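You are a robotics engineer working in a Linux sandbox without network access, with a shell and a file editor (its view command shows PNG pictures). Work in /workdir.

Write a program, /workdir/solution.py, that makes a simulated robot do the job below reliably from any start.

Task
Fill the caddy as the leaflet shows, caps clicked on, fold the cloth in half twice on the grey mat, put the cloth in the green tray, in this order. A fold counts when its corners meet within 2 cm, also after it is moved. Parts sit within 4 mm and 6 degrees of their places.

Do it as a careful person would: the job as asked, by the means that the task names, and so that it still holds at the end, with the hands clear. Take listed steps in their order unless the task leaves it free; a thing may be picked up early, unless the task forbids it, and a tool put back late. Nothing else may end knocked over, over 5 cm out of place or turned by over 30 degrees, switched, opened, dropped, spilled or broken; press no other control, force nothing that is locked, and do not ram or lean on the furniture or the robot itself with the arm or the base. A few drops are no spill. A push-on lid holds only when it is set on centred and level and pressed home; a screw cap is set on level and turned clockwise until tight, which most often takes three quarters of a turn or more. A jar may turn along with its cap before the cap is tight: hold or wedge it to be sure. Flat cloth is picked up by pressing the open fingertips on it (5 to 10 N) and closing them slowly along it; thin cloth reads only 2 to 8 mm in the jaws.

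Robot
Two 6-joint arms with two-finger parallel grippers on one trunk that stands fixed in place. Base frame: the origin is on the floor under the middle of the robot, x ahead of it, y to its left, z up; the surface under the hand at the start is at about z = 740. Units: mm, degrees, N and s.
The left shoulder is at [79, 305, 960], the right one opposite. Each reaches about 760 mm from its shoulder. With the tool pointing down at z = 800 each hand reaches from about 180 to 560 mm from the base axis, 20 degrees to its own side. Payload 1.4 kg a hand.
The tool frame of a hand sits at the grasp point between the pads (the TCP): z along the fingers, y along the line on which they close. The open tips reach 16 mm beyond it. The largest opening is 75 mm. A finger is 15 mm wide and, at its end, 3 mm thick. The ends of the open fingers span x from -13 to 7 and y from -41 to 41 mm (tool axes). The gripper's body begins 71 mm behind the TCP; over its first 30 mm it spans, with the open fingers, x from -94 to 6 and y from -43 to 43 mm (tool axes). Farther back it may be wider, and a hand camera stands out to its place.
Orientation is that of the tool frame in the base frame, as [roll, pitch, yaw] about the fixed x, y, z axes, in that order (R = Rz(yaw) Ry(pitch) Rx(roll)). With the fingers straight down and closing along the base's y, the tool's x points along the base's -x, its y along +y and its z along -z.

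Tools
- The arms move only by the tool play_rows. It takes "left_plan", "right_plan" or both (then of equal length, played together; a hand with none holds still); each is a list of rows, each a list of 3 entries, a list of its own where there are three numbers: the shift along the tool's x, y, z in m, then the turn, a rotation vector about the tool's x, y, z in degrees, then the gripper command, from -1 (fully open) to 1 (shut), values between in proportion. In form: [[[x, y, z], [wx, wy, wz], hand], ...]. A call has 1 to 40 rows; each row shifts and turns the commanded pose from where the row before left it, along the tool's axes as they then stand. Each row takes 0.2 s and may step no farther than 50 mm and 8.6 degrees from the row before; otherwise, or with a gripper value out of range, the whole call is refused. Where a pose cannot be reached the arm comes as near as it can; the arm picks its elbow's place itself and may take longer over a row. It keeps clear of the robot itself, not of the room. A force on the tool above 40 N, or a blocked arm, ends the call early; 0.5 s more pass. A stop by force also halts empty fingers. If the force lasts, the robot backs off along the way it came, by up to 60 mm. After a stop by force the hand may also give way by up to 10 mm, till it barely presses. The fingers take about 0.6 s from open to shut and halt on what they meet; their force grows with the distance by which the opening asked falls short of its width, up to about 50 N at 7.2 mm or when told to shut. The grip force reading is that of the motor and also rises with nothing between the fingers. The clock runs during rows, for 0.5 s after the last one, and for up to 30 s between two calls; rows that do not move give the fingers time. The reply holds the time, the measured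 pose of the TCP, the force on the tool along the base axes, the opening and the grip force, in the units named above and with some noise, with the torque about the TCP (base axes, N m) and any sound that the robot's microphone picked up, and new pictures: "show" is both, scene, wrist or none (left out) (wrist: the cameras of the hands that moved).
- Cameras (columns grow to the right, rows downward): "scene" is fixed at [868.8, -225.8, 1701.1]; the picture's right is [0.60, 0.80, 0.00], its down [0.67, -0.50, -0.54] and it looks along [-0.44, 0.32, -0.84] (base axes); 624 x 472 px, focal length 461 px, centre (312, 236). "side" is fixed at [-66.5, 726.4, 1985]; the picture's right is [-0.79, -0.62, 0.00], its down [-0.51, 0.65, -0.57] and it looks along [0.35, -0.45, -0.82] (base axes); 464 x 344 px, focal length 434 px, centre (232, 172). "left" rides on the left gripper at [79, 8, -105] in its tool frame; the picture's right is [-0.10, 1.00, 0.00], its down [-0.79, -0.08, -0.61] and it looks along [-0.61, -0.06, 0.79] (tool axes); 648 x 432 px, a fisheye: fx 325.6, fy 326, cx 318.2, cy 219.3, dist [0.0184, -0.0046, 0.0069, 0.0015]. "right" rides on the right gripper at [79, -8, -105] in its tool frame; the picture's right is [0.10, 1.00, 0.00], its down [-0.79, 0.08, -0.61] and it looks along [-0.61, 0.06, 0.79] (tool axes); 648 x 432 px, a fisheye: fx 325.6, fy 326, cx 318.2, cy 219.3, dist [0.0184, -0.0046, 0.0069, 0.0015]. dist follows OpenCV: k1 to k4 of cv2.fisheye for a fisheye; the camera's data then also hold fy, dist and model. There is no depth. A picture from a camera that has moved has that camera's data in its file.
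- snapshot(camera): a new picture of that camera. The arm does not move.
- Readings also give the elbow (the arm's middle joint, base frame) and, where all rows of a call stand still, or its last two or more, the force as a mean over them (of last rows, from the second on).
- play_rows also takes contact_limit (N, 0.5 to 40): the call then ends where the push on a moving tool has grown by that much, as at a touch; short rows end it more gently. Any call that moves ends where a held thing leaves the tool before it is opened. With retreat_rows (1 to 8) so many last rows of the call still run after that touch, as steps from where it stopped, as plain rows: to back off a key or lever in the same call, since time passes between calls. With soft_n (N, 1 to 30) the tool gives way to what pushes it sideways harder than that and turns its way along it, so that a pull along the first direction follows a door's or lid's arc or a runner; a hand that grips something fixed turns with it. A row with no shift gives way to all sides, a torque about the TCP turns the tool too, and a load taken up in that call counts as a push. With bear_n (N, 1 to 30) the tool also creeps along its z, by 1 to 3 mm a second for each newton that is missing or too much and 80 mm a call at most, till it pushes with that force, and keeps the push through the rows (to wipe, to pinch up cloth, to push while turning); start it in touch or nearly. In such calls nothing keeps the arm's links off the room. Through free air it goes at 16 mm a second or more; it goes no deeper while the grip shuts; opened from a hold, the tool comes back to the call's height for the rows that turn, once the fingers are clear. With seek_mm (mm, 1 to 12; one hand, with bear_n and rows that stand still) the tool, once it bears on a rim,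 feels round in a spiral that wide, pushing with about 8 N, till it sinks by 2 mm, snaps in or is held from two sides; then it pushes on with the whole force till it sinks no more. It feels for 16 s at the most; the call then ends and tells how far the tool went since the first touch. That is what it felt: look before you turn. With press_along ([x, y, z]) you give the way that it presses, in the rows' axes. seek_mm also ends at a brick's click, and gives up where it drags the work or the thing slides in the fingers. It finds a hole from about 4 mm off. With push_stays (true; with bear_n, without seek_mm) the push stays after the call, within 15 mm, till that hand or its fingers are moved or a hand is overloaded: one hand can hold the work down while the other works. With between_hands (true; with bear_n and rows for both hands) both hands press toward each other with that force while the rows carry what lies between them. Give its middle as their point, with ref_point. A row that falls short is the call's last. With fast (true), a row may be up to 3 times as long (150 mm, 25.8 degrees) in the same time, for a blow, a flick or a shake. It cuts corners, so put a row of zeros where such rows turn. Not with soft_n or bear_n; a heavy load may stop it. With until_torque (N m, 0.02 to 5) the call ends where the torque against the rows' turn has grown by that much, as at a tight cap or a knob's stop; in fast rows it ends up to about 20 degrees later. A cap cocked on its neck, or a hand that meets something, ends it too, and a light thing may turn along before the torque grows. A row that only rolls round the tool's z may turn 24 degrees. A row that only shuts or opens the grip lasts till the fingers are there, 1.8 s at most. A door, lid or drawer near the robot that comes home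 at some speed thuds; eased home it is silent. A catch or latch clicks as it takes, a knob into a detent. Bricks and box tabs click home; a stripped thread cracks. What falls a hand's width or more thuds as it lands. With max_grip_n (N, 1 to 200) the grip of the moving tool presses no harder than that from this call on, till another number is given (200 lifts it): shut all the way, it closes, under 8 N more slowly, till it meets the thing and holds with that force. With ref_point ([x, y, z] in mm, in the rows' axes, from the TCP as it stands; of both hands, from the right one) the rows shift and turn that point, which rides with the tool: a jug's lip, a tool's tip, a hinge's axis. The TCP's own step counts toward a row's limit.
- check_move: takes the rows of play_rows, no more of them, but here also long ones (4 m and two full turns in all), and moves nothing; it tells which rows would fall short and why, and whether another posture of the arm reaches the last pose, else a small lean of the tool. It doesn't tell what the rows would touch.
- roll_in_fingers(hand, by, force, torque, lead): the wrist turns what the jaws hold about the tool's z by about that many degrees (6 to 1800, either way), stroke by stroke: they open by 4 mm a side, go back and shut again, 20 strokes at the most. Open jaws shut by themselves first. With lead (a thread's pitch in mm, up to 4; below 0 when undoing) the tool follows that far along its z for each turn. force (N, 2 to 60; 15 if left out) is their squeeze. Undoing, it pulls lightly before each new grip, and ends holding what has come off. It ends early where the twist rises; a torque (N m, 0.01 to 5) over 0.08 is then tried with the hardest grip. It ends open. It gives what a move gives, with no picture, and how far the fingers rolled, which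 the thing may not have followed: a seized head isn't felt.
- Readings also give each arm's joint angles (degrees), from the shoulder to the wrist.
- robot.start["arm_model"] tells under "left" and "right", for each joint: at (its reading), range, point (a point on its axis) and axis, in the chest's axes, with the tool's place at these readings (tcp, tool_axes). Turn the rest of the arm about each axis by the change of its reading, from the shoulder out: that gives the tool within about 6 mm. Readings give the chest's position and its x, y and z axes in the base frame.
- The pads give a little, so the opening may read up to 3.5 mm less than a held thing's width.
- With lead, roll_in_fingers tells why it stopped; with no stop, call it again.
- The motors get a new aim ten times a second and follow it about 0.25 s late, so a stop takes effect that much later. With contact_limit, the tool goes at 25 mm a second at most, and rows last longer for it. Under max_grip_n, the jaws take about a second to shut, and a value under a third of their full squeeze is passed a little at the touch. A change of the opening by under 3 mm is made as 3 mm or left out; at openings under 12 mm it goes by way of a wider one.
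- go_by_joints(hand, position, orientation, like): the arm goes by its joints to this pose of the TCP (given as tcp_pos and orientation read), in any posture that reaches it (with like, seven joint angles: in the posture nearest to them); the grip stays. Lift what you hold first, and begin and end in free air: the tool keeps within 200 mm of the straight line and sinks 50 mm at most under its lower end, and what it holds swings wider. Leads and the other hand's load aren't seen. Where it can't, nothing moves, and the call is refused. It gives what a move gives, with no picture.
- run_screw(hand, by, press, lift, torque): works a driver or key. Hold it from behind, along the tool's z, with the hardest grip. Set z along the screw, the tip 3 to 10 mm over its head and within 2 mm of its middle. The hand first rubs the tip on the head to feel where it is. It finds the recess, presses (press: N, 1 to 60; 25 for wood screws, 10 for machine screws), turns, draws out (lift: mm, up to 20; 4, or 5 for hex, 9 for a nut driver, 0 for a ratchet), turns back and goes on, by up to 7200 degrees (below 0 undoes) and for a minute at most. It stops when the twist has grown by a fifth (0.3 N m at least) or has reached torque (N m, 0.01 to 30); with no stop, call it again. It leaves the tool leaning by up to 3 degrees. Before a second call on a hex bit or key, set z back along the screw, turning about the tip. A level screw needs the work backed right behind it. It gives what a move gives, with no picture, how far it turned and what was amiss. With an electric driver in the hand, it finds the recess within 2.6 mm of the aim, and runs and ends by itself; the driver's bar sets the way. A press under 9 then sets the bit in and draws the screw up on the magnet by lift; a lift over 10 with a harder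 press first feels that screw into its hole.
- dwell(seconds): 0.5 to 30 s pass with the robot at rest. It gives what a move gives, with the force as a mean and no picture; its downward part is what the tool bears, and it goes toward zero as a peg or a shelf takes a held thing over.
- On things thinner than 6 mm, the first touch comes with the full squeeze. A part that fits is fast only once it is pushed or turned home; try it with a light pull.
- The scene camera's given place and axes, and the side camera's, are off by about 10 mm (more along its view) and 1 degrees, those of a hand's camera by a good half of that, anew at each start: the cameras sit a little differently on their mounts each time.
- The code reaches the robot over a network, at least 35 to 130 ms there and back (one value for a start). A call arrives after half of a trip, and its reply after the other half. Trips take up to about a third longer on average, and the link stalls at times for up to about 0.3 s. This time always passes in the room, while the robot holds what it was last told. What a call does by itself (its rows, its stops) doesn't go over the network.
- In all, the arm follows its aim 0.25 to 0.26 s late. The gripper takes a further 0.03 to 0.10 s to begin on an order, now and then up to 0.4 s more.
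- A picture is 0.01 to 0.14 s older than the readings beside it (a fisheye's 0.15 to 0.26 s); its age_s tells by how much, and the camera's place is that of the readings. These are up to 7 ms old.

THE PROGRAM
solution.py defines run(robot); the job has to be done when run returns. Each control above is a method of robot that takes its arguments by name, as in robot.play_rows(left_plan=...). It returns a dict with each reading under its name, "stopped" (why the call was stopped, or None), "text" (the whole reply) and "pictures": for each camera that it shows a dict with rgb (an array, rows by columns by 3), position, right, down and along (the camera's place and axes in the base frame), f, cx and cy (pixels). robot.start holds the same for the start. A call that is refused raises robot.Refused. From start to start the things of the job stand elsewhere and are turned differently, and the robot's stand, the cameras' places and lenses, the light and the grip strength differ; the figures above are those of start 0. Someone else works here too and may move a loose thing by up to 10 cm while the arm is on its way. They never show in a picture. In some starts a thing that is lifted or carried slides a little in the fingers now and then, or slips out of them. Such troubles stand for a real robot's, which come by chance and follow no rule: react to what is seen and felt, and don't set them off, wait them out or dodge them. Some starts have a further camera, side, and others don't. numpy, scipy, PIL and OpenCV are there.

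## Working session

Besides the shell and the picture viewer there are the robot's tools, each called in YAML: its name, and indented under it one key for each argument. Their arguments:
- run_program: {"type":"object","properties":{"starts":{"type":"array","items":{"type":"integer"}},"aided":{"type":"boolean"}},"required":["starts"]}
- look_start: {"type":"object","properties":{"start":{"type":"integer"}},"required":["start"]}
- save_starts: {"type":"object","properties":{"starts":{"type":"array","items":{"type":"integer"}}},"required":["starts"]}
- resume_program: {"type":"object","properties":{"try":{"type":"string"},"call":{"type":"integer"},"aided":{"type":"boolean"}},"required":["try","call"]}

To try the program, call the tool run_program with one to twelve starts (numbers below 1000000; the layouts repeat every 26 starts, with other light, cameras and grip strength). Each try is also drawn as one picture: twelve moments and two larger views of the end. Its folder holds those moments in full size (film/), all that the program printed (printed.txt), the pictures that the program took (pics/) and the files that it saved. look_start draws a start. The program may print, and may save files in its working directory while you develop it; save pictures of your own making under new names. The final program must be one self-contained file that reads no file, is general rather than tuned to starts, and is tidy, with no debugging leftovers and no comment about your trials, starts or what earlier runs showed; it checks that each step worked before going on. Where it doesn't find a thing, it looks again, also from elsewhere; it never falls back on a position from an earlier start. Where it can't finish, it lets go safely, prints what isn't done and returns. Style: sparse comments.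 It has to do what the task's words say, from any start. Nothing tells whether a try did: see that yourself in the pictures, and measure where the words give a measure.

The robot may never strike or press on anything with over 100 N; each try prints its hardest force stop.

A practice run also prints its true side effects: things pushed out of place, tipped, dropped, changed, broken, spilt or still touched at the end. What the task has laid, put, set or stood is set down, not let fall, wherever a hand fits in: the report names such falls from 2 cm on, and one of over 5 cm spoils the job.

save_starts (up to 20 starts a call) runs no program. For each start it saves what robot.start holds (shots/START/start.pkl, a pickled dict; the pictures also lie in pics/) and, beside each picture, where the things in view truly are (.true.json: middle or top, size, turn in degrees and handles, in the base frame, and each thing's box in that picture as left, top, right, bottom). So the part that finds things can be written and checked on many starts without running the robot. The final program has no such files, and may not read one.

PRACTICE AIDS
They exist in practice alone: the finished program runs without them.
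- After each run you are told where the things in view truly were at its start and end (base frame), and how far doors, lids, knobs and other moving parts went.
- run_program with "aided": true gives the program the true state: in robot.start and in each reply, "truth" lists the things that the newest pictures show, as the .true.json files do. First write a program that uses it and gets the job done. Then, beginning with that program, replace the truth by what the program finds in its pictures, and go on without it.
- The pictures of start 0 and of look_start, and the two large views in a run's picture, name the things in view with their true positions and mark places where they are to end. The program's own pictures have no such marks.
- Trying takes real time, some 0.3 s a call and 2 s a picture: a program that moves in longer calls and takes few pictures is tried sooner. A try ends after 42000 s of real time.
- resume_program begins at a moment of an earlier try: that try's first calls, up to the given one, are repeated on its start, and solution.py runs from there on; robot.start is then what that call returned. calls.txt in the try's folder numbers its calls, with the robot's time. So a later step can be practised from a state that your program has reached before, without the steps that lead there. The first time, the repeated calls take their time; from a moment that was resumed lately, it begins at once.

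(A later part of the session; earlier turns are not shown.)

```bash
cd /workdir && cat src/g_motion.py src/c_arm.py && cat dev/cdbg.py dev/cgo.py dev/rec.py dev/st1.py cs.sh cv.sh
```

```text
PARK = {'left': np.array([10., -28., 98., 85., 0., 0.]), 'right': np.array([-25., -28., 98., 85., 0., 0.])}
EFFORT = np.array([1.5, 1.5, 1., .7, .7, .4])
ROBOT = [box(-100, 170, -430, 430, 785, 860), rod(860, 1800, 50)] + [rod(-100, 40, 62).at(Pose(p)) for p in SHOULDER.values()]


def jaw(width):
    return float(np.clip(1 - 2 * width / OPEN, -1, 1))


def resample(values, times):
    return np.stack([np.interp(times, np.arange(len(values)), column) for column in np.transpose(values)], -1)


class Motion:
    """Moves the arms among the obstacles."""

    def __init__(self, robot):
        self.robot = robot
        self.left, self.right = self.arms = [Arm(side, robot.start) for side in ('left', 'right')]
        self.fixtures, self.things = [], []
        self.chance = np.random.default_rng(1)
        self.snaps = 0

    def other(self, arm):
        return self.right if arm is self.left else self.left

    def scenery(self, skip=()):
        return [solid for thing in self.things if thing not in skip and all(thing is not arm.held for arm in self.arms)
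                for solid in thing.solids()]

    def obstacles(self, arm, skip=()):
        return self.fixtures + [solid.at(arm.base) for solid in ROBOT] + self.scenery(skip)

    def play(self, orders, grips=None, **options):
        """Sends each arm its motor orders, cut into rows that the robot accepts."""
        if not all(np.isfinite(o).all() for o in orders.values()):
            raise Stuck('a pose is out of reach')
        sizes = [np.maximum(norm(shift) / 42, norm(swing) / 7.5) for shift, swing in (arm.steps(o) for arm, o in orders.items())]
        times = np.concatenate([k + np.arange(1, n + 1) / n for k, n in enumerate(np.max(sizes, 0).astype(int) + 1)])
        rows = {arm: resample(np.c_[np.r_[[arm.order], o], np.r_[arm.grip, [arm.grip] * len(o) if grips is None else grips]], times)
                for arm, o in orders.items()}
        for part in np.array_split(np.arange(len(times)), (len(times) + 39) // 40):
            plans = {arm.side + '_plan': arm.rows(r[part, :6], r[part, 6]) for arm, r in rows.items()}
            try:
                reply = self.robot.play_rows(**plans, **options)
            except self.robot.Refused as refusal:
                raise Stuck(str(refusal))
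            self.snaps += any(line.startswith('heard') and ('snap' in line or 'click' in line) for line in reply['text'].splitlines())
            for arm, r in rows.items():
                arm.order, arm.grip = r[part[-1], :6], r[part[-1], 6]
                arm.read(reply)
            if reply['stopped'] or 'fell short' in reply['text'] or 'out of reach' in reply['text']:
                for arm in rows:
                    arm.order = arm.q.copy()
                raise (Slipped if 'held thing' in reply['text'] else Halted)(reply['stopped'] or 'a pose was out of reach')
        return reply

    def follow(self, paths, free=True):
        """Takes the arms along paths of joint angles; in free air, what they miss corrects the next orders."""
        self.play({arm: arm.orders(path) for arm, path in paths.items()})
        for arm, path in paths.items():
            if free:
                arm.order = arm.order + .4 * np.clip(arm.q - path[-1], -1.5, 1.5)

    def glide(self, arm, goal, step=20., free=True):
        path = arm.line(goal, step)
        if slack(path).min() < -1:
            raise Stuck('a straight move is out of reach')
        self.follow({arm: path}, free)

    def nudge(self, arm, shift, point=(0., 0., 0.), rows=1, free=True):
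        """Shifts a point of the tool a little, by the three strong joints, which move more finely than the wrist."""
        change = np.linalg.solve(arm.levers(point)[:, :3], shift)
        moved = np.r_[np.abs(change) > .025, [False] * 3]
        path = arm.q + np.outer(np.arange(1, rows + 1) / rows, np.r_[change, 0, 0, 0] * moved)
        self.play({arm: np.where(moved, arm.orders(path), arm.order)})
        if free:
            arm.order = arm.order + .5 * moved * np.clip(arm.q - path[-1], -1, 1)

    def settle(self, arm, target, point=(0., 0., 0.), within=.7, tries=4):
        for _ in range(tries):
            miss = target - (arm.tool() * Pose(point)).p
            if norm(miss * [1, 1, .5]) < within:
                break
            self.nudge(arm, miss, point, int(norm(miss) / 10) + 1)

    def grip(self, arms, width, rows=3, **options):
        return self.play({arm: [arm.order] * rows for arm in arms}, [jaw(width)] * rows, **options)

    def bearing_on(self, arm, force, point):
        """Motor orders with which a point of the tool pushes with a force on what it touches."""
        give = np.degrees(force @ arm.levers(point)) / STIFFNESS
        arm.lead = np.sign(give)
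        return arm.q + give + STICTION * np.tanh(give / .3)

    def look(self, arm):
        reply = self.play({arm: [arm.order]}, show='wrist')
        return View(arm, reply['pictures'][arm.side]['rgb'])

    def route(self, arm, goal, margin=25.):
        """Joint angles to pass on a free way to the goal."""
        solids, load = self.obstacles(arm) + self.other(arm).solids(), arm.load()
        ends = np.array([arm.q, goal])
        tools = arm.tool(ends)
        near = gap(solids, arm.balls(ends, arm.opening, load), margin)

        def clear(q):
            way = norm(arm.tool(q).p[:, None] - tools.p)
            need = np.minimum((near + .2 * way).min(1), margin) - 2
            return (gap(solids, arm.balls(q, arm.opening, load), margin) >= need) & (slack(q) >= min(0, slack(ends).min()))

        nodes = [ends - [0, lift, 0, 0, 0, 0] for lift in (5, 10, 17, 25, 35)]
        nodes += [arm.joints(tools.shifted(way * d)) for d in (30, 70, 130) for way in (UP, -tools.R[..., 2], UP - tools.R[..., 2])]
        nodes += [np.c_[ends[:, 0], [PARK[arm.side][1:]] * 2]]
        nodes += [ends - [0, 12, 0, 0, 0, 0] + self.chance.normal(0, 12, (2, 6)) / EFFORT for _ in range(20)]
        nodes = np.concatenate(nodes)
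        nodes = nodes[slack(nodes) > 0]
        nodes = np.r_[ends, nodes[clear(nodes)]]
        cost, passed = norm((nodes[:, None] - nodes) * EFFORT) + 4, set()
        while True:
            length, before = sparse.csgraph.dijkstra(cost, False, 1, True)
            if np.isinf(length[0]):
                raise Stuck('there is no free way for the arm')
            way = [0]
            while way[-1] != 1:
                way.append(before[way[-1]])
            for a, b in zip(way, way[1:]):
                if (a, b) not in passed and not clear(np.linspace(nodes[a], nodes[b], int(cost[a, b] / 1.5) + 2)).all():
                    cost[a, b] = cost[b, a] = 0
                    break
                passed.add((a, b))
            else:
                return nodes[way[1:]]

    def travel(self, arm, goal):
        if np.abs(goal - arm.q).max() > 1:
            self.follow({arm: arm.sweep(self.route(arm, goal))})

    def park(self, arm):
        self.travel(arm, PARK[arm.side])
FLEX = np.array([0., .035, .065, .13, .35, 0.])
BACKLASH = .11
STICTION = np.array([.24, .25, .2, .15, .15, .15])
STIFFNESS = np.radians([80e3, 80e3, 80e3, 10e3, 10e3, 10e3])
LINK_MASS = [0., 1.47, .98, .47, .4, .8]
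OPEN = 75.


class Stuck(Exception):
    """A step that did not work."""


class Lost(Stuck):
    """A thing that is nowhere to be seen."""


class Halted(Stuck):
    """A move that ended early."""


class Slipped(Halted):
    """A thing that has left the fingers."""


def joint_axes(frames):
    return [frame[..., k] for frame, k in zip(frames, (2, 1, 1, 1, 2, 0))]


def droop(side, q):
    """Degrees by which the links hang off their motors under their own weight."""
    origins, frames, _, _ = chain(side, q)
    centres = [origins[0], (origins[1] + origins[2]) / 2, (origins[2] + origins[3]) / 2 + 20 * frames[2][..., 2],
               (origins[3] + origins[4]) / 2, origins[4] + 20 * frames[4][..., 0], origins[4] + frames[5] @ [80., 0., -10.]]
    torque = np.stack([sum(np.sum(np.cross(centres[k] - origins[j], -.00981 * LINK_MASS[k] * UP) * axis, -1)
                           for k in range(j, 6)) for j, axis in enumerate(joint_axes(frames))], -1)
    return FLEX * torque + BACKLASH * np.tanh(torque / .05)


class Arm:
    """One arm. Its joint angles are those of the motors; its poses are true ones, as far as it is calibrated."""

    def __init__(self, side, reply):
        self.side = side
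        self.offsets = np.zeros(6)
        self.mount = Pose(*MOUNT[side])
        self.base = Pose()
        self.lens = Lens(reply['pictures'][side])
        self.lead = np.zeros(6)
        self.grip = -1.
        self.held = self.hold = self.grasp = None
        self.read(reply)
        self.order = self.q.copy()

    def read(self, reply):
        self.q = inverse(self.side, *pose_of(reply, self.side))
        if not np.all(np.abs(self.q - joints_of(reply, self.side)) < 3):
            self.q = joints_of(reply, self.side)
        self.q[0] -= BACKLASH * self.lead[0]
        self.opening = reply[self.side + '_grip_width']
        self.force = np.array(reply.get(self.side + '_mean force', reply[self.side + '_ft_force']), float)

    def tool(self, q=None):
        q = self.q if q is None else q
        return self.base * Pose(*forward(self.side, q + self.offsets + droop(self.side, q)))

    def joints(self, tool):
        local = (self.base.inv() * tool)[...]
        q = inverse(self.side, local.p, local.R) - self.offsets
        return q - droop(self.side, q - droop(self.side, q))

    def balls(self, q, opening, load=None):
        """Balls that cover the arm from the elbow on, and what it holds."""
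        origins, frames, _, _ = chain(self.side, q + self.offsets)
        fore = [origins[2] + frames[2] @ [x, 0., z] for x, z in ((0, 0), (60, 55), (120, 60), (180, 60), (245, 60))]
        centres = self.base.carry(np.stack(fore + [origins[4], origins[4] + 35 * frames[4][..., 2]], -2))
        radii = np.broadcast_to(np.array([48., 38, 36, 36, 44, 44, 40])[:, None], centres.shape[:-1] + (1,))
        hand = hand_balls(self.side, opening)
        hand = hand if load is None else np.r_[hand, load]
        return np.concatenate([carry_balls(self.tool(q), hand), np.concatenate([centres, radii], -1)], -2)

    def load(self):
        return carry_balls(self.hold, self.held.shape.balls) if self.held else None

    def solids(self):
        """The arm as an obstacle for the other one."""
        balls, half = self.balls(self.q, self.opening)[-8:], self.opening / 2
        balls = np.r_[balls, [[*(balls[1, :3] + SHOULDER[self.side]) / 2, 70]]]
        hand = [box(-97, 9, -47, 47, -103, -69), box(0, 97, -26, 26, -123, -87)]
        hand += [box(x, 7, -half - thick, half + thick, z - 18, z) for x, thick, z in ((-24, 5, 16), (-43, 12, -2), (-62, 19, -20), (-88, 27, -38), (-88, 27, -52))]
        return [Solid(Pose(centre), [0, 0, 0], pad=r) for *centre, r in balls] + [solid.at(self.tool()) for solid in hand]

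    def levers(self, point, q=None):
        """Millimetres that a point of the tool moves for a degree of each joint."""
        q = self.q if q is None else q
        return ((self.tool(q + .01 * np.eye(6)) * Pose(point)).p - (self.tool(q) * Pose(point)).p).T / .01

    def line(self, goal, step=25., start=None):
        start = start or self.tool()
        n = int(max(norm(goal.p - start.p) / step, norm(turn_of(start.R.T @ goal.R)) / 5)) + 1
        return self.joints(start.toward(goal, np.arange(1, n + 1) / n))

    def sweep(self, vias, step=30.):
        """A path through joint space, in steps that rows can take."""
        path, start = [], self.q
        for via in vias:
            poses = self.tool(np.linspace(start, via, 25))
            shift = norm(np.diff(poses.p, axis=0)).max()
            swing = norm(turn_of(np.swapaxes(poses.R[:-1], 1, 2) @ poses.R[1:])).max()
            ticks = np.linspace(0, 1, int(24 * max(shift / step, swing / 6)) + 2)
            path += list(start + np.outer(np.r_[ticks[1] / 2, ticks[1:-1], 1 - ticks[1] / 3, 1], via - start))
            start = via

    def orders(self, path):
        """Motor orders for a path: each joint is led by as much as friction keeps it back."""
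        orders, last = [], self.q
        for q in path:
            moved = np.abs(q - last) > .02
            self.lead = np.where(moved, np.sign(q - last), self.lead)
            last = np.where(moved, q, last)
            orders.append(last + STICTION * self.lead)
        return np.array(orders)

    def steps(self, orders):
        poses = Pose(*forward(self.side, np.r_[[self.order], orders]))
        steps = poses[:-1].inv() * poses[1:]
        return steps.p, turn_of(steps.R)

    def rows(self, orders, grips):
        return [[(p / 1000).tolist(), w.tolist(), float(g)] for p, w, g in zip(*self.steps(orders), grips)]
def _corners(self):
    T = self.robot.truth
    if 'cloth' not in T or 'grey mat' not in T: return None
    m = T['grey mat']['top']; C = (self.mat * flat(m[0], m[1], MAT).inv()).carry(np.array(T['cloth']['own_corners'], float))
    if not hasattr(self, 'c0'): self.c0 = int(np.argmax(C[:, 1] - C[:, 0]))
    return np.roll(C, -self.c0, 0)
def _tell(self, tag, seen=None, view=None):
    C = _corners(self); s = ''
    if view is not None: cv2.imwrite('v_%03d_%s.jpg' % (self.robot.n, tag.replace(' ', '-')), view.rgb[..., ::-1])
    if C is None: return log(tag, self.robot.n, seen)
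    f = lambda c: '%4.0f,%4.0f,%3.0f|' % tuple(c); t = self.robot.truth['cloth']
    if seen is not None: s = 'err ' + ' '.join('%.1f,%.1f' % tuple((p - C[norm(C - p).argmin()])[:2]) for p in np.atleast_2d(seen))
    elif view is not None and tag[:3] in ('nea', 'far', 'end'): s = 'UNSEEN'
    two = norm(C[0] - C[1]) < 150
    log('%-12s %3d c3 %s' % (tag, self.robot.n, f(self.mat.inv().carry(C[3:])[0])), f(C[0] - C[3]), *((f(C[1] - C[3]), f(C[2] - C[3]), 'SPREAD %.0f' % max(norm(p - q) for p, q in combinations(C, 2))) if two else (f(C[1] - C[2]), '%.0f %.0f' % (norm(C[0] - C[1]), norm(C[2] - C[3])))),
        'top %.0f' % (t['top_z'] - MAT), '%.1f %.1f' % (self.left.opening, self.right.opening), s)
def _fingers(self, arm, way):
    T = arm.tool(); f = T.carry(fingertip(T.R) + np.array([[0, 1, 0], [0, -1, 0]]) * arm.opening / 2); f = f[np.argsort(f @ way)]
    if arm.opening > 15: self._f0 = f
    else: log('     pinch', arm.side, 'tilt %.0f z %.1f %.1f -> %.1f inner slid %.1f opening %.1f' % (np.degrees(np.arccos(-T.R[2, 2])), *(self._f0[:, 2] - MAT), f[0, 2] - MAT, (f[1] - self._f0[1]) @ way, arm.opening))
Motion.tell, Motion.fingers, Motion.corners = _tell, _fingers, _corners
_K = {}
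def K(name, default): return _K.get(name, default)
def pick_variant():
    V = eval(open('/workdir/tmp/variants').read()); f = '/workdir/tmp/variant'; k = int(open(f).read()); open(f, 'w').write(str(k + 1)); _K.update(V[k % len(V)]); log('VARIANT', _K)
def run(robot):
    robot = Rec(robot); t0 = time.time()
    try:
        pick_variant()
        if robot.start['clock'] > 1: b = restore(Folder, robot); b.__dict__.setdefault('snaps', 0)
        else: b = Folder(robot); b.calibrate(); checkpoint(b, 'cal')
        if not b.things: b.furnish()
        b.fixtures[0] = box(-2000, 2000, -2000, 2000, 0, TABLE + 22); b.shot('start'); stage = getattr(b, 'stage', 0)
        for k, name in enumerate(K('steps', ['fold_once', 'fold_again'])):
            if k < stage: continue
            getattr(b, name)(); b.park(b.left); b.park(b.right); b.shot(name); b.stage = k + 1; checkpoint(b, name.replace('_', '-'))
    except Exception: print(traceback.format_exc()[-300:]); log(traceback.format_exc())
    print('calls', robot.n, 'real %.0f' % (time.time() - t0))
import pickle, time, os, traceback, glob, io
np.set_printoptions(precision=1, suppress=True, linewidth=200)
class Rec:
    def __init__(self, robot, n0=0):
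        self._r = robot; self.n = n0; self.start = robot.start; self.Refused = robot.Refused
        self._f = open('log.pkl', 'wb'); self._t = open('text.txt', 'w'); self.truth = {}; self.last = robot.start
        self._save('start', {}, robot.start)
    def _save(self, name, kw, r):
        r2 = dict(r)
        r2['pictures'] = {k: {**{a: b for a, b in v.items() if a != 'rgb'}, 'png': cv2.imencode('.png', v['rgb'])[1]} for k, v in r.get('pictures', {}).items()} if name == 'start' else list(r.get('pictures', {}))
        pickle.dump((self.n, name, kw, r2), self._f); self._f.flush()
        for t in r.get('truth') or []:
            o = self.truth.get(t['name']); self.truth[t['name']] = t; c = lambda t: np.array(t.get('centre') or t.get('top') or [0, 0, 0], float)
            if o and norm(c(t) - c(o)) > 7 and abs(c(t)[2] - c(o)[2]) < 2 and t['name'] != 'cloth' and c(t)[2] < 812: log('   JUMP', self.n, t['name'], c(o), c(t))
        extra = [l for l in r.get('text', '').split('\n') if l and not l.startswith(('left_', 'right_', 'chest', 'clock', 'left joints', 'right joints'))]
        print(self.n, name, {k: (len(v) if k.endswith('plan') else v) for k, v in kw.items()}, r.get('clock'), r.get('stopped'), extra, file=self._t, flush=True)
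    def __getattr__(self, name):
        f = getattr(self._r, name)
        def g(**kw):
            self.n += 1
            r = f(**kw); self._save(name, kw, r)
            if 'clock' in r and name != 'check_move': self.last = r
            return r
        return g
_out = []
def log(*a):
    if not _out: _out.append(open('out.txt', 'w'))
    print(*a, file=_out[0], flush=True)
Solid.pad = 0.
def _png(b): return cv2.imdecode(b, 1)
def _blank(c): return c.__new__(c)
class _P(pickle.Pickler):
    def __init__(s, f):
        super().__init__(f); s.names = {id(v): k for k, v in globals().items() if isinstance(v, (type, Shape)) and k[0] != '_' or k in ('_png', '_blank')}
    def persistent_id(s, o):
        if isinstance(o, Rec): return 'robot'
        if isinstance(o, View) : o.__dict__.pop('colour', None); o.__dict__.pop('dullness', None); o.__dict__.pop('clear', None)
        return s.names.get(id(o))
def dump(o, path):
    with open(path, 'wb') as f: _P(f).dump(o)
def undump(path, robot=None):
    class U(pickle.Unpickler):
        def persistent_load(s, k): return robot if k == 'robot' else globals()[k]
    return U(open(path, 'rb')).load()
def checkpoint(bench, tag=''):
    r = bench.robot
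    dump(bench.__dict__, 'ck_%d_%s_%s.pkl' % (r.n, tag, r.last.get('clock'))); log('checkpoint', r.n, tag)
def restore(cls, robot):
    st = robot.start; best = None
    for f in sorted(glob.glob('/workdir/runs/' + open('/workdir/tmp/from').read().strip() + '*/ck_*.pkl')):
        if abs(float(f[:-4].split('_')[-1]) - st['clock']) > 15: continue
        d = undump(f, robot)
        miss = sum(np.abs(a.q - joints_of(st, a.side)).max() for a in d['arms']) + abs(float(f[:-4].split('_')[-1]) - st['clock']) - 9 * (os.path.exists('/workdir/tmp/from') and '/' + open('/workdir/tmp/from').read().strip() in f)
        if best is None or miss <= best[0]: best = miss, f, d
    b = cls.__new__(cls); b.__dict__.update(best[2]); robot.n = int(os.path.basename(best[1]).split('_')[1]); log('restored', best[1], best[0])
    return b
def run(robot):
    robot = Rec(robot)
    try:
        pick_variant(); b = restore(Folder, robot); b.tell('start'); a = getattr(b, K('arm', 'left')); b.park(b.other(a))
        for k, P in enumerate(K('cycles', [])):
            P = {**dict(h=45, out=8, dz=6, force=3, side=1.5, gap=5, turn=45, inset=12, drop=22), **K('base', {}), **P}; _K['side'] = P['side']
            C = b.corners(); t = robot.truth['cloth']; m = robot.truth['grey mat']['top']; mid = (b.mat * flat(m[0], m[1], MAT).inv()).carry(np.array([t['centre']], float))[0]
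            dia = unit(level(mid - C.mean(0), 0)); way = rot(2, P['turn']) @ dia; lat = rot(2, -P['turn']) @ dia; c = level(C.mean(0)); w = P['h'] + P['out']
            edge = c + way * ((C - c) @ way).min() + (lat * (((C - c) @ lat).max() + P['inset']) if P['turn'] else 0)
            spot = level(edge + way * (P['h'] - P['out']) / 2, MAT + P['dz'] / 2); opts = []
            for facing in (-1, 1):
                with suppress(Stuck):
                    T, _, pitch = b.posture(a, spot, way, facing, [np.degrees(P['dz'] / w)], width=w, also=[40 * UP, way * w / 2]); opts.append((abs(pitch) + abs(a.joints(T)[5]) / 10, facing, T))
            _, facing, T = min(opts, key=lambda o: o[0]); log(K('cycles', [])[k])
            b.hover(a, T, w); b.scoop(a, T, way, P['force'], P['gap']); T = a.tool()
            b.carry({a: [T.shifted(40 * UP + 8 * way)]}); v = b.look(a); log('      z', (b.corners()[:, 2] - MAT).round()); b.tell('lifted', None, v)
            b.carry({a: [T.shifted(P['drop'] * UP + 2 * way)]}); b.carry({a: [a.tool().shifted(-15 * way)]}, 5, 45); b.carry({a: [a.tool().shifted(35 * UP)]}); b.tell('released', None, b.look(a))
    except Exception: print(traceback.format_exc()[-300:]); log(traceback.format_exc())
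#!/bin/bash
# cs.sh RUN [pattern] : compact cloth log
for d in runs/$1_start*; do echo "== $d"; grep -av "^check\|^restored\|^  File\|^    [a-z~^]\|^Trace\|^   *[~^]" $d/out.txt | grep -a "${2:-.}" | cut -c1-150 | sed 's/np.float64//g; s/ c3 [^|]*|//; s/  */ /g' | awk '{ if ($1=="far"||$1=="near"||$1=="end"||$1=="flat") {i=index($0,"err"); print $1,(i?substr($0,i+4):"UNSEEN")} else print }' | tr '\n' '~' | sed 's/~far/ far/g; s/~ pinch/ pinch/g; s/~ sides/ sides/g; s/~ pleats/ pleats/; s/~near/ near/g; s/~flat/ flat/' | tr '~' '\n'; done
#!/bin/bash
# cv.sh cols globs... : montage of scene crops (round the cloth) and wrist pictures
python3 - "$@" <<'PY'
import glob,cv2,sys,numpy as np
from mont import mont
F=[f for g in sys.argv[2:] for f in sorted(glob.glob('runs/'+g),key=lambda f:(f.split('/')[1],f.split('/')[-1][2:]))];ims=[]
for f in F:
    im=cv2.imread(f)
    if '/s_' in f:
        b,g,r=np.moveaxis(im.astype(float),-1,0);n,_,st,c=cv2.connectedComponentsWithStats(np.uint8((b>1.5*r)&(b>1.1*g)&(b>40)));k=1+st[1:,4].argmax() if n>1 else 0;w=int(max(st[k,2],st[k,3],90)*.7)
        x,y=int(st[k,0]+st[k,2]/2),int(st[k,1]+st[k,3]/2);im=cv2.resize(cv2.copyMakeBorder(im,w,w,w,w,0)[y:y+2*w,x:x+2*w],(300,300),interpolation=cv2.INTER_CUBIC)
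    else: im=cv2.resize(im[0:400,124:524],(300,300))
    ims.append(np.uint8(255*(im/255.)**.8))
mont(ims,int(sys.argv[1]),'tmp/a.png',1,[f[5:8]+'.'+f.split('/')[1].split('start')[1]+f.split('/')[-1][1:-4] for f in F])
PY
```

```bash
cd /workdir && cat src/h_survey.py && sed -n 1,120p src/j_hands.py
```

```text
def spot_cloth(picture):
    """Rough place of the cloth in a picture of a fixed camera."""
    red, green, blue = np.moveaxis(picture['rgb'].astype(float), -1, 0)
    count, _, stats, centres = cv2.connectedComponentsWithStats(np.uint8((blue > 1.5 * red) & (blue > 1.1 * green) & (blue > 50)))
    if count < 2 or stats[1:, 4].max() < (picture['f'] / 15) ** 2:
        return None
    u, v = (centres[1 + stats[1:, 4].argmax()] - [picture['cx'], picture['cy']]) / picture['f']
    ray = np.array(picture['along']) + u * np.array(picture['right']) + v * np.array(picture['down'])
    return picture['position'] + ray * (MAT - picture['position'][2]) / ray[2]


class Survey(Motion):
    """Calibrates the arms and keeps track of what is on the table."""

    def outlooks(self, arm, centre, count, scatter=140.):
        """Joint angles, unlike one another, at which the hand's camera looks down on a part of the table."""
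        draw = lambda low, high: self.chance.uniform(low, high, 8000)
        tools = Pose(np.c_[draw(260, 620), centre[1] + draw(-260, 260), draw(925, 1060)], aim(draw(-70, 70), draw(-20, 45), draw(-25, 25)))
        q, eye, ray = arm.joints(tools), (tools * arm.mount).p, tools.R @ unit([-.45, 0, .9])
        miss = norm((eye + ray * ((TABLE - eye[:, 2:]) / ray[:, 2:]) - centre)[:, :2])
        good = np.nonzero((slack(q) > 6) & (ray[:, 2] < -.4) & (q[:, 1] > -25))[0]
        good = good[np.argsort(miss[good])][:600]
        good = good[gap(self.obstacles(arm) + self.other(arm).solids(), arm.balls(q[good], OPEN, arm.load())) > 25]
        q = q[good[:max(np.sum(miss[good] < scatter), 3 * count)]]
        picked = [0]
        while len(picked) < min(count, len(q)):
            picked.append(int(norm((q[:, None] - q[picked]) * [1.5, 1, 1, 1, 1.5, .7]).min(1).argmax()))
        return list(q[picked]) if len(q) else []

    def tour(self, arm, centre, count, scatter=140.):
        self.park(self.other(arm))
        stops, views = self.outlooks(arm, centre, count, scatter), []
        while stops:
            self.travel(arm, stops.pop(int(np.argmin([norm(q - arm.q) for q in stops]))))
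            views.append(self.look(arm))
        return views

    def calibrate(self):
        self.fixtures = [box(170, 2000, -2000, 2000, 0, 875)]
        self.park(self.right)
        self.park(self.left)
        cameras = [name for name in ('scene', 'side') if name in self.robot.start['pictures']]
        spots = (spot_cloth(self.robot.snapshot(camera=name)['pictures'][name]) for name in cameras * 2)
        middle = next((spot for spot in spots if spot is not None), None)
        if middle is None:
            raise Stuck('the cloth was not found')
        self.fixtures += [box(765, 2000, -2000, 2000, 0, 2000), box(-2000, 2000, middle[1] + 640, 2000, 0, 2000)]
        self.mat, self.views, self.landmarks = None, {}, []
        for arm, side in ((self.left, 230), (self.right, -120)):
            for attempt in range(3):
                self.views[arm] = self.tour(arm, middle + [40, side, 0], 18 + 4 * attempt, 160)
                calibration = Calibration(arm, self.views[arm])
                try:
                    self.mat = calibration.solve(self.mat)
                    break
                except Stuck:
                    calibration.undo()
            else:
                raise Stuck(f'the {arm.side} camera could not be calibrated')
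            self.landmarks += list(calibration.landmarks())

    def on_mat(self, x, y, z=0.):
        return self.mat.carry(np.array([[x, y, z]], float))[0]

    def locate(self, thing, views):
        """Searches the views for a thing; tells whether it was found."""
        x, y, _ = self.mat.p
        grid = Map(x - 300, x + 400, y - 560, y + 60, 4) if thing.shape is TRAY else Map(x - 290, x + 310, y - 150, y + 590, 2)
        contents = [other for other in self.things if thing in (other.base, other.base and other.base.base)]
        best, others = (None, .55), self.scenery([thing] + contents)
        for guess in guesses(thing, views, grid, [marker.colour for marker in self.markers if marker.base]):
            middle = (guess * Pose(thing.shape.middle)).p
            near = sorted((view for view in views if view.sees(middle[None])[0]), key=lambda view: norm(view.pose.p - middle))
            riders = [solid.at(guess * thing.pose.inv()) for other in contents for solid in other.solids()]
            found = fit(thing.shape, guess, near[:6], [10, 10, 3, 1, 1, 10], others=others + riders, about=middle)
            if found[1] > best[1] and gap(others, carry_balls(found[0], thing.shape.balls)) > -6:
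                best = found
        if best[0]:
            self.shift(thing, best[0])
            thing.base = None
        return best[0] is not None

    def shift(self, thing, pose):
        """Moves a thing, with all that sits in it."""
        for other in self.things:
            if other.base is thing:
                self.shift(other, pose * thing.pose.inv() * other.pose)
        thing.pose = pose

    def furnish(self):
        self.mat = self.mat * flat(0, 0, 0, -90 * round(bearing(self.mat.R[:, 0]) / 90))
        self.caddy, self.tray = Thing('caddy', CADDY), Thing('tray', TRAY, 'green')
        self.bottle, self.eraser = Thing('bottle', BOTTLE, 'orange'), Thing('eraser', ERASER, 'yellow')
        self.markers = [Thing(ink + ' marker', MARKER, ink) for ink in INKS]
        self.caps = [Thing(ink + ' cap', CAP, ink) for ink in INKS]
        self.things = [self.caddy, self.tray, self.bottle, self.eraser] + self.markers + self.caps
        points = np.array(self.landmarks)
        points = points[(points[:, 2] > TABLE + 20) & (self.mat.inv().carry(points)[:, 0] > MAT_HALF)]
        self.fixtures = [box(-2000, 2000, -2000, 2000, 0, TABLE), box(-2000, 2000, 760, 2000, -800, 1300).at(self.mat)] + boards(points, self.chance)
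        for thing in self.things:
            self.locate(thing, self.views[self.right if thing is self.tray else self.left])
        for marker in self.markers:
            if marker.pose:
                level = flat(*marker.pose.p[:2], TABLE, bearing(marker.pose.R[:, 2]))
                self.fixtures += [box(start, end, -24, 24, 0, 10).at(level) for start, end in RACK_BARS]
SIGHT = unit([-.3, 0, .95])
SQUEEZE = {MARKER: 30, CAP: 30, BOTTLE: 20, ERASER: 25, CADDY: 40}
TIPPED = 12.
END_FOR_END = Pose(CAP_LENGTH * UP, rot(1, 180))
ON_TABLE, IN_CADDY = [6, 6, 1, .4, .4, 6], [1.5, 1.5, 1.5, 1.5, 1.5, 1]
GRIPPED, SLID = [1.5, .7, .6, .5, .8, .5], [4, .7, 2, 1, 5, 1]


class Hands(Planner):
    """Finds, takes and puts down rigid things."""

    def gaze(self, spot, distance=220., skip=(), along_=None, arms=None, near=None, unlike=()):
        """A picture of a spot: from above, or at a slant along a given direction; and not like earlier views."""
        draw = lambda low, high: self.chance.uniform(low, high, 4000)
        for farthest, arm in product((1.7, 2.4), arms or self.arms):
            R = aim(draw(-130, 130), draw(-40, 65), draw(-40, 40))
            rays, far = R @ SIGHT, draw(farthest / 2, farthest)
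            eyes = spot - (distance * far)[:, None] * rays
            q = arm.joints(Pose(eyes - R @ arm.mount.p, R))
            angle = 5 * (1 + rays[:, 2]) if along_ is None else 8 * np.abs(np.abs(rays @ along_) - .75)
            cost = (norm((q - arm.q) * EFFORT) / 70 if near is None else norm((q - near) * EFFORT) / 15) + 2 * far + angle
            cost += sum(8 * np.maximum(1 - norm(rays - unit(spot - view.pose.p)) / .7, 0) for view in unlike)
            good = np.nonzero((slack(q) > 5) & (rays[:, 2] < -.45) & (q[:, 1] > -30))[0]
            good = good[np.argsort(cost[good])][:250]
            if len(good):
                self.park(self.other(arm))
                good = good[gap(self.obstacles(arm) + self.other(arm).solids(), arm.balls(q[good], OPEN, arm.load())) > 22]
                sights = spot - rays[good, None] * np.arange(25., 300, 5)[:, None]
                cost[good] += 4 * (gap(self.scenery(skip), np.dstack([sights, np.zeros(sights.shape[:2])])) < 15)
            if len(good):
                self.travel(arm, q[good[cost[good].argmin()]])
                if not arm.held:
                    arm.grip = -1.
                return self.look(arm)
        raise Stuck('no camera can be brought to look there')

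    def blockers(self, thing, view):
        held = view.arm.held
        return self.scenery([thing]) + ([solid.at(view.tool * view.arm.hold) for solid in held.shape.solids] if held else [])

    def alike(self, thing):
        return [solid for other in self.markers + self.caps if other is not thing and other.colour == thing.colour for solid in other.solids()]

    def refit(self, thing, view, reaches=(14, 8, 4, 2), least=.5, hidden_counts=False):
        """Corrects the pose of a thing from a picture; tells whether it was seen there."""
        spread = IN_CADDY if thing.base else ON_TABLE
        pose, score = fit(thing.shape, thing.pose, [view], spread, reaches, self.blockers(thing, view), about=thing.middle())
        self.note('refit', thing, pose, score)  # dev
        if score > least:
            self.shift(thing, pose)
        return score > least or hidden_counts and score < 0

    def inspect(self, thing, unlike=()):
        return self.gaze(thing.middle(), 200., [thing], thing.pose.R[:, 2] if thing.shape is CAP else None, unlike=unlike)

    def find(self, thing):
        """Looks at a thing where it was last seen; failing that, ever wider around."""
        views, last = [], thing.pose and thing.middle()
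        for _ in range(3 * bool(thing.pose)):
            views.append(self.inspect(thing, views))
            if self.refit(thing, views[-1], least=.6):
                return views[-1]
            self.locate(thing, views)
        sweeps = [(self.left, self.on_mat(0, 330), 8, 200), (self.left, self.on_mat(0, 100), 8, 200), (self.right, self.on_mat(0, -250), 8, 200)]
        for sweep in [(view.arm, last, 5, 90) for view in views[:1]] + sweeps[::-1 if thing is self.tray else 1]:
            if self.locate(thing, self.tour(*sweep)) and self.refit(thing, view := self.inspect(thing)):
                return view
        raise Lost(f'the {thing.name} was not found')

    def facing(self, cap, view):
        """Above zero where the cap's pose starts at its open end, which looks dark."""
        eye = cap.pose.inv().carry(view.pose.p[None])[0]
        end = CAP_LENGTH * (eye[2] > CAP_LENGTH / 2)
        level = lambda points: sample(view.colour, view.pixels(cap.pose.carry(np.array(points, float)))).max(1) + .005
        centre = np.percentile(level(np.concatenate([circle(0, 0, end, radius, 8) for radius in (1.5, 3.5, 5.5)])), 15)
        ring, side = np.median(level(circle(0, 0, end, 8.8))), np.median(level([[*(10 * unit(eye[:2])), z] for z in range(8, 33, 6)]))
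        log('   cap end %.2f ring %.2f side %.2f' % (centre, ring, side)); self.crop(view, cap.middle(), 'end')  # dev
        plain = np.clip(abs(unit(eye - end * UP)[2]) * 4 - 1, 0, 1)
        return plain * np.clip(np.log(centre / np.sqrt(ring * side) / .53), -.7, .7) * (1 if end else -1)

    def face_cap(self, cap, view):
        views, vote = [view], self.facing(cap, view)
        while abs(vote) < .3 and len(views) < 3:
            views.append(self.inspect(cap, views))
            vote += self.facing(cap, views[-1]) if self.refit(cap, views[-1]) else 0
        if vote < 0:
            cap.pose = cap.pose * END_FOR_END

    def relax(self, arm):
        self.play({arm: np.linspace(arm.order, arm.q, 4)[1:]})
        arm.lead[:] = 0

    def take(self, thing, stance):
        arm, planned = stance.arm, thing.pose
        self.park(self.other(arm))
        arm.grip = jaw(stance.opening)
        self.travel(arm, arm.joints(stance.tool.shifted(stance.way)))
        view = self.look(arm)
        self.crop(view, thing.middle(), 'pre')  # dev
        if not self.refit(thing, view) or norm((thing.pose * planned.inv() * stance.tool).p - stance.tool.p) > 8:
            raise Stuck(f'the {thing.name} has moved')
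        tool, way = thing.pose * planned.inv() * stance.tool, unit(stance.way)
        tool = Pose(tool.p, rot(2, bearing((tool.R @ stance.tool.R.T)[:, 0])) @ stance.tool.R)
        self.glide(arm, tool.shifted(22 * way))
        self.settle(arm, (tool * Pose(PAD)).p + 22 * way, PAD, 1.5)
        self.glide(arm, tool, 8)
        self.settle(arm, (tool * Pose(PAD)).p, PAD, 1., 2)
        if norm((arm.tool() * Pose(PAD)).p - (tool * Pose(PAD)).p) > 6:
            self.relax(arm)
            self.glide(arm, arm.tool().shifted(stance.way), 12)
            raise Stuck(f'the fingers met something beside the {thing.name}')
        self.grip([arm], 0, 1, max_grip_n=SQUEEZE[thing.shape])
        arm.held, arm.hold, arm.grasp, thing.base = thing, stance.hold, stance.hold, None
        log('   gripped', arm.opening, 'of', stance.width, 'miss', (tool.inv() * arm.tool()).p)  # dev
        if not -5 < arm.opening - stance.width < 5:
            self.let_go(arm, stance.way, stance.opening)
            raise Stuck(f'the {thing.name} was missed')
        self.glide(arm, arm.tool().shifted(35 * UP), 10)

    def check_hold(self, arm, view):
```

View /workdir/start0/pics/000_scene.png

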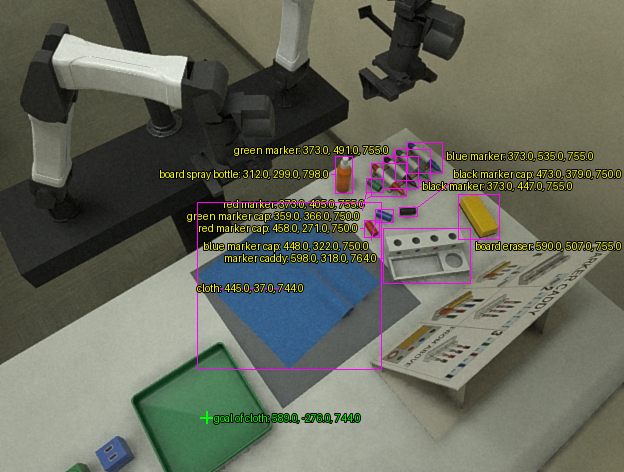

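```bash
cd /workdir && cat dev/dbg.py | cut -c1-220; ls runs | tail -22 | tr '\n' ' '; python3 - <<'E'
import pickle,numpy as np,glob
np.set_printoptions(precision=0,suppress=True,linewidth=200)
for d in sorted(glob.glob('runs/059*')+glob.glob('runs/060*')+glob.glob('runs/061*')):
    print(d); f=open(d+'/log.pkl','rb')
    while True:
        try: n,name,kw,r=pickle.load(f)
        except EOFError: break
        for t in r.get('truth') or []:
            if t['name']=='cloth':
                C=np.array(t['own_corners']); print(n,name[:4],'tcp',np.array(r.get('right_tcp_pos',[0])),r.get('right_grip_width'),C[0],*(C[1:]-C[0]))
print(t)
E
```

```text
TRUE_NAME = {'caddy': 'marker caddy', 'eraser': 'board eraser', 'bottle': 'board spray bottle'}
TRUE_MID = {id(CADDY): 23, id(ERASER): 15.5, id(BOTTLE): 58, id(MARKER): 64, id(CAP): 20, id(TRAY): 4}
def _true(self, thing):
    T = self.robot.truth; t = T.get(TRUE_NAME.get(thing.name, thing.name.replace(' cap', ' marker cap'))); m = T.get('grey mat')
    if t is None or m is None: return None
    return (self.mat * flat(m['top'][0], m['top'][1], MAT).inv()).carry(np.array([t.get('centre') or t['top']], float))[0], t
def _note(self, tag, thing, pose, score=0):
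    t = _true(self, thing); c = (pose * Pose(TRUE_MID[id(thing.shape)] * UP)).p
    log('   ', tag, thing.name, '%.2f' % score, 'moved', c - (thing.pose * Pose(TRUE_MID[id(thing.shape)] * UP)).p, *(('err', c - t[0], 'tilt', t[1].get('tilt')) if t else ()))
def _crop(self, view, spot, tag):
    cv2.imwrite('c_%03d_%s.jpg' % (self.robot.n, tag), view.rgb[..., ::-1])
def _desc(self, st):
    q = st.arm.joints(st.tool); return '%s tilt %.0f q5 %.0f q6 %.0f' % (st.arm.side, np.degrees(np.arccos(-st.tool.R[2, 2])), q[4], q[5])
def _shot(self, tag, cam='scene'):
    r = self.robot.snapshot(camera=cam); cv2.imwrite('s_%03d_%s.png' % (self.robot.n, tag), r['pictures'][cam]['rgb'][..., ::-1])
Motion.note, Motion.crop, Motion.desc, Motion.shot, Motion.true = _note, _crop, _desc, _shot, _true
Motion.mark = lambda self, tag: checkpoint(self, tag.replace(' ', '-'))
_look, _states = Motion.look, []
def _logged_look(self, arm):
    v = _look(self, arm)
    if not _states: _states.append(open('states.pkl', 'wb'))
    pickle.dump((self.robot.n, arm.side, [(a.q, a.opening, a.held and a.held.name, a.hold and (a.hold.p, a.hold.R)) for a in self.arms],
                 {t.name: (t.pose.p, t.pose.R, t.base and t.base.name) for t in self.things if t.pose}, self.robot.truth.get('cloth')), _states[0]); _states[0].flush()
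    return v
Motion.look = _logged_look
055_start3 056_start3 057_start1 057_start12 057_start20 057_start3 058_start14 058_start18 058_start3 058_start5 059_start3 060_start3 061_start3 062_start3 063_start3 064_start3 065_start3 066_start3 067_start3 068_start3 069_start3 070_start3 runs/059_start3
0 star tcp [ 210. -370. 1096.] 39.8 [461. 123. 745.] [-19.   2.   1.] [-14. -12.   3.] [-2.  3. -2.]
173 snap tcp [0] None [461. 123. 745.] [-19.   2.   1.] [-14. -12.   3.] [-2.  3. -2.]
174 play tcp [ 650. -292.  822.] 39.8 [461. 123. 745.] [-19.   2.   1.] [-14. -12.   3.] [-2.  3. -2.]
175 play tcp [ 650. -292.  823.] 75.0 [461. 123. 745.] [-19.   2.   1.] [-14. -12.   3.] [-2.  3. -2.]
176 play tcp [ 212. -371. 1097.] 75.0 [461. 123. 745.] [-19.   2.   1.] [-14. -12.   3.] [-2.  3. -2.]
177 play tcp [ 211. -371. 1096.] 75.0 [461. 123. 745.] [-19.   2.   1.] [-14. -12.   3.] [-2.  3. -2.]
178 play tcp [ 211. -371. 1096.] 75.0 [461. 123. 745.] [-19.   2.   1.] [-14. -12.   3.] [-2.  3. -2.]
179 play tcp [ 211. -371. 1096.] 75.0 [461. 123. 745.] [-19.   2.   1.] [-14. -12.   3.] [-2.  3. -2.]
180 play tcp [401. -58. 857.] 75.0 [461. 123. 745.] [-19.   2.   1.] [-14. -12.   3.] [-2.  3. -2.]
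181 play tcp [401. -58. 858.] 75.0 [461. 123. 745.] [-19.   2.   1.] [-14. -12.   3.] [-2.  3. -2.]
182 play tcp [402. -56. 858.] 54.9 [461. 123. 745.] [-19.   2.   1.] [-14. -12.   3.] [-2.  3. -2.]
183 play tcp [380.  -4. 807.] 54.9 [461. 123. 745.] [-19.   2.   1.] [-14. -12.   3.] [-2.  3. -2.]
184 play tcp [380.  -5. 806.] 54.9 [461. 123. 745.] [-19.   2.   1.] [-14. -12.   3.] [-2.  3. -2.]
185 play tcp [380.  -4. 780.] 54.9 [461. 123. 745.] [-19.   2.   1.] [-14. -12.   3.] [-2.  3. -2.]
186 play tcp [381.  -4. 769.] 54.9 [461. 123. 745.] [-19.   2.   1.] [-14. -12.   3.] [-2.  3. -2.]
187 play tcp [377.  -3. 766.] 54.9 [461. 123. 745.] [-19.   2.   1.] [-14. -12.   3.] [-2.  3. -2.]
188 play tcp [380.  12. 766.] 4.2 [459. 128. 745.] [-16.  -3.   1.] [ -7. -23.   1.] [ 0. -2. -2.]
189 play tcp [382.   9. 768.] 3.1 [459. 128. 745.] [-16.  -3.   1.] [ -7. -24.   1.] [ 0. -2. -2.]
190 play tcp [382.   9. 768.] 3.1 [459. 128. 745.] [-16.  -3.   1.] [ -7. -24.   1.] [ 0. -2. -2.]
191 play tcp [378.  61. 944.] 3.1 [430.  28. 779.] [11. 40. 22.] [22. 72. 61.] [-11.   8. -10.]
192 snap tcp [0] None [428.  23. 780.] [13. 45. 21.] [21. 78. 59.] [-11.   7. -11.]
193 play tcp [ 663. -194.  941.] 3.1 [ 723. -230.  784.] [18. 47. 25.] [11. 83. 61.] [ -8.   4. -12.]
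194 snap tcp [0] None [ 723. -227.  783.] [18. 47. 26.] [ 8. 80. 61.] [ -8.   3. -11.]
195 play tcp [ 667. -371.  781.] 3.1 [ 732. -232.  748.] [-11. -13.   1.] [ 19. -46.  -3.] [-3.  3. -3.]
196 snap tcp [0] None [ 732. -232.  748.] [-11. -14.   1.] [ 19. -46.  -3.] [-3.  3. -3.]
197 play tcp [ 669. -389.  784.] 40.0 [ 733. -234.  748.] [-12. -13.   1.] [ 18. -45.  -3.] [-4.  4. -3.]
198 play tcp [ 666. -390.  858.] 40.0 [ 733. -234.  748.] [-12. -13.   1.] [ 18. -45.  -3.] [-4.  4. -3.]
199 play tcp [ 667. -391.  859.] 40.0 [ 733. -234.  748.] [-12. -13.   1.] [ 18. -45.  -3.] [-4.  4. -3.]
200 play tcp [ 210. -370. 1098.] 40.0 [ 733. -234.  748.] [-12. -13.   1.] [ 18. -45.  -3.] [-4.  4. -3.]
201 snap tcp [0] None [ 733. -234.  748.] [-12. -13.   1.] [ 18. -45.  -3.] [-4.  4. -3.]
runs/060_start3
0 star tcp [ 210. -370. 1096.] 39.8 [461. 123. 745.] [-19.   2.   1.] [-14. -12.   3.] [-2.  3. -2.]
173 snap tcp [0] None [461. 123. 745.] [-19.   2.   1.] [-14. -12.   3.] [-2.  3. -2.]
174 play tcp [ 650. -292.  822.] 39.8 [461. 123. 745.] [-19.   2.   1.] [-14. -12.   3.] [-2.  3. -2.]
175 play tcp [ 650. -293.  822.] 75.0 [461. 123. 745.] [-19.   2.   1.] [-14. -12.   3.] [-2.  3. -2.]
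176 play tcp [ 211. -370. 1097.] 75.0 [461. 123. 745.] [-19.   2.   1.] [-14. -12.   3.] [-2.  3. -2.]
177 play tcp [ 211. -370. 1097.] 75.0 [461. 123. 745.] [-19.   2.   1.] [-14. -12.   3.] [-2.  3. -2.]
178 play tcp [ 211. -370. 1097.] 75.0 [461. 123. 745.] [-19.   2.   1.] [-14. -12.   3.] [-2.  3. -2.]
179 play tcp [ 211. -370. 1097.] 75.0 [461. 123. 745.] [-19.   2.   1.] [-14. -12.   3.] [-2.  3. -2.]
180 play tcp [402. -57. 858.] 75.0 [461. 123. 745.] [-19.   2.   1.] [-14. -12.   3.] [-2.  3. -2.]
181 play tcp [402. -57. 858.] 75.0 [461. 123. 745.] [-19.   2.   1.] [-14. -12.   3.] [-2.  3. -2.]
182 play tcp [403. -56. 858.] 54.9 [461. 123. 745.] [-19.   2.   1.] [-14. -12.   3.] [-2.  3. -2.]
183 play tcp [445.  49. 808.] 54.9 [461. 123. 745.] [-19.   2.   1.] [-14. -12.   3.] [-2.  3. -2.]
184 play tcp [445.  49. 808.] 54.9 [461. 123. 745.] [-19.   2.   1.] [-14. -12.   3.] [-2.  3. -2.]
185 play tcp [445.  49. 778.] 54.9 [461. 123. 745.] [-19.   2.   1.] [-14. -12.   3.] [-2.  3. -2.]
186 play tcp [445.  49. 767.] 54.9 [461. 123. 745.] [-19.   2.   1.] [-10. -13.   1.] [-2.  3. -2.]
187 play tcp [442.  49. 765.] 54.9 [461. 123. 744.] [-19.   2.   2.] [-10. -13.   2.] [-2.  3. -1.]
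188 play tcp [430.  43. 768.] 4.8 [448. 112. 780.] [-2.  2. -1.] [  5. -37.   3.] [  2. -11.  -8.]
189 play tcp [435.  43. 772.] 4.5 [450. 113. 778.] [-3.  2. -1.] [  4. -35.   3.] [  0. -12.  -7.]
190 play tcp [435.  43. 773.] 4.5 [450. 113. 778.] [-3.  2. -1.] [  4. -35.   3.] [  0. -12.  -7.]
191 play tcp [378.  35. 945.] 4.5 [368. 103. 941.] [-18.  -3.  -8.] [ 14. -24.  18.] [ 63. -49. -50.]
192 snap tcp [0] None [367. 103. 941.] [-18.  -5.  -9.] [ 14. -24.  18.] [ 64. -48. -51.]
193 play tcp [ 664. -196.  937.] 4.5 [ 717. -247.  923.] [29. 36. -1.] [-8. 46. 35.] [-39.  -4. -21.]
194 snap tcp [0] None [ 713. -250.  922.] [34. 43.  0.] [-3. 49. 37.] [-35.   0. -19.]
195 play tcp [ 671. -372.  786.] 4.5 [ 752. -376.  782.] [1. 7. 5.] [-33. -10.  12.] [-54.  27. -37.]
196 snap tcp [0] None [ 752. -376.  782.] [1. 7. 5.] [-33. -10.  12.] [-54.  27. -37.]
197 play tcp [ 669. -389.  782.] 40.3 [ 756. -389.  745.] [3. 4. 2.] [-31. -18.   0.] [-57.  40.   0.]
198 play tcp [ 669. -388.  858.] 40.3 [ 756. -389.  745.] [3. 4. 2.] [-31. -18.   0.] [-57.  40.   0.]
199 play tcp [ 669. -389.  859.] 40.3 [ 756. -389.  745.] [3. 4. 2.] [-31. -18.   0.] [-57.  40.   0.]
200 play tcp [ 211. -370. 1097.] 40.3 [ 756. -389.  745.] [3. 4. 2.] [-31. -18.   0.] [-57.  40.   0.]
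201 snap tcp [0] None [ 756. -389.  745.] [3. 4. 2.] [-31. -18.   0.] [-57.  40.   0.]
runs/061_start3
0 star tcp [ 210. -370. 1096.] 39.8 [461. 123. 745.] [-19.   2.   1.] [-14. -12.   3.] [-2.  3. -2.]
173 snap tcp [0] None [461. 123. 745.] [-19.   2.   1.] [-14. -12.   3.] [-2.  3. -2.]
174 play tcp [ 650. -292.  822.] 39.8 [461. 123. 745.] [-19.   2.   1.] [-14. -12.   3.] [-2.  3. -2.]
175 play tcp [ 650. -293.  822.] 75.0 [461. 123. 745.] [-19.   2.   1.] [-14. -12.   3.] [-2.  3. -2.]
176 play tcp [ 211. -370. 1097.] 75.0 [461. 123. 745.] [-19.   2.   1.] [-14. -12.   3.] [-2.  3. -2.]
177 play tcp [ 211. -370. 1097.] 75.0 [461. 123. 745.] [-19.   2.   1.] [-14. -12.   3.] [-2.  3. -2.]
178 play tcp [ 211. -370. 1097.] 75.0 [461. 123. 745.] [-19.   2.   1.] [-14. -12.   3.] [-2.  3. -2.]
179 play tcp [ 211. -370. 1097.] 75.0 [461. 123. 745.] [-19.   2.   1.] [-14. -12.   3.] [-2.  3. -2.]
180 play tcp [401. -57. 858.] 75.0 [461. 123. 745.] [-19.   2.   1.] [-14. -12.   3.] [-2.  3. -2.]
181 play tcp [401. -57. 858.] 75.0 [461. 123. 745.] [-19.   2.   1.] [-14. -12.   3.] [-2.  3. -2.]
182 play tcp [401. -56. 858.] 54.9 [461. 123. 745.] [-19.   2.   1.] [-14. -12.   3.] [-2.  3. -2.]
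183 play tcp [320.  52. 807.] 54.9 [461. 123. 745.] [-19.   2.   1.] [-14. -12.   3.] [-2.  3. -2.]
184 play tcp [321.  52. 807.] 54.9 [461. 123. 745.] [-19.   2.   1.] [-14. -12.   3.] [-2.  3. -2.]
185 play tcp [323.  52. 781.] 54.9 [461. 123. 745.] [-19.   2.   1.] [-14. -12.   3.] [-2.  3. -2.]
186 play tcp [325.  52. 779.] 54.9 [461. 123. 745.] [-19.   2.   1.] [-14. -12.   3.] [-2.  3. -2.]
187 play tcp [320.  50. 776.] 54.9 [461. 123. 745.] [-19.   2.   1.] [-14. -12.   3.] [-2.  3. -2.]
188 play tcp [320.  53. 777.] 54.9 [461. 123. 745.] [-19.   2.   1.] [-14. -12.   3.] [-2.  3. -2.]
189 play tcp [324.  53. 779.] 54.9 [461. 123. 745.] [-19.   2.   1.] [-14. -12.   3.] [-2.  3. -2.]
190 play tcp [324.  54. 770.] 54.9 [461. 123. 745.] [-19.   2.   1.] [-14. -12.   3.] [-2.  3. -2.]
191 play tcp [324.  51. 766.] 54.9 [461. 123. 745.] [-19.   2.   1.] [-13. -13.   3.] [-2.  3. -2.]
192 play tcp [343.  50. 766.] 3.4 [455. 127. 746.] [-12.   0.   4.] [ -2. -16.   1.] [ 1.  0. -2.]
193 play tcp [342.  52. 769.] 3.4 [455. 127. 746.] [-12.   0.   4.] [ -2. -16.   1.] [ 1.  0. -2.]
194 play tcp [342.  52. 769.] 3.4 [455. 127. 746.] [-12.   0.   4.] [ -2. -16.   1.] [ 1.  0. -2.]
195 play tcp [396.  48. 944.] 3.4 [429. 134. 834.] [ 4. -8. -5.] [  4. -10.  -6.] [-51. -28. -47.]
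196 snap tcp [0] None [429. 134. 834.] [ 3. -8. -5.] [  4. -10.  -6.] [-48. -27. -46.]
197 play tcp [ 663. -460.  939.] 3.4 [ 766. -494.  844.] [-9. -2. -9.] [-11.  -2. -10.] [-14.  51. -52.]
198 snap tcp [0] None [ 766. -491.  843.] [-8. -2. -9.] [-10.  -2. -10.] [-15.  54. -50.]
199 play tcp [ 670. -283.  782.] 3.4 [ 767. -378.  746.] [-13. -11.   1.] [-24. -15.   6.] [-32. -37.  -1.]
200 snap tcp [0] None [ 767. -378.  746.] [-13. -11.   1.] [-24. -15.   6.] [-32. -37.  -1.]
201 play tcp [ 669. -265.  781.] 40.3 [ 767. -377.  745.] [-13. -11.   3.] [-24. -15.   7.] [-32. -36.   0.]
202 play tcp [ 669. -265.  856.] 40.3 [ 767. -377.  745.] [-13. -11.   3.] [-24. -15.   6.] [-32. -36.   0.]
203 play tcp [ 669. -264.  855.] 40.3 [ 767. -377.  745.] [-13. -11.   3.] [-24. -15.   6.] [-32. -36.   0.]
204 play tcp [ 211. -370. 1096.] 40.3 [ 767. -377.  745.] [-13. -11.   3.] [-24. -15.   6.] [-32. -36.   0.]
205 snap tcp [0] None [ 767. -377.  745.] [-13. -11.   3.] [-24. -15.   6.] [-32. -36.   0.]
{'name': 'tray', 'top': [680.0, -327.0, 744.0], 'size': [197.0, 197.0], 'yaw': -90.0}
```

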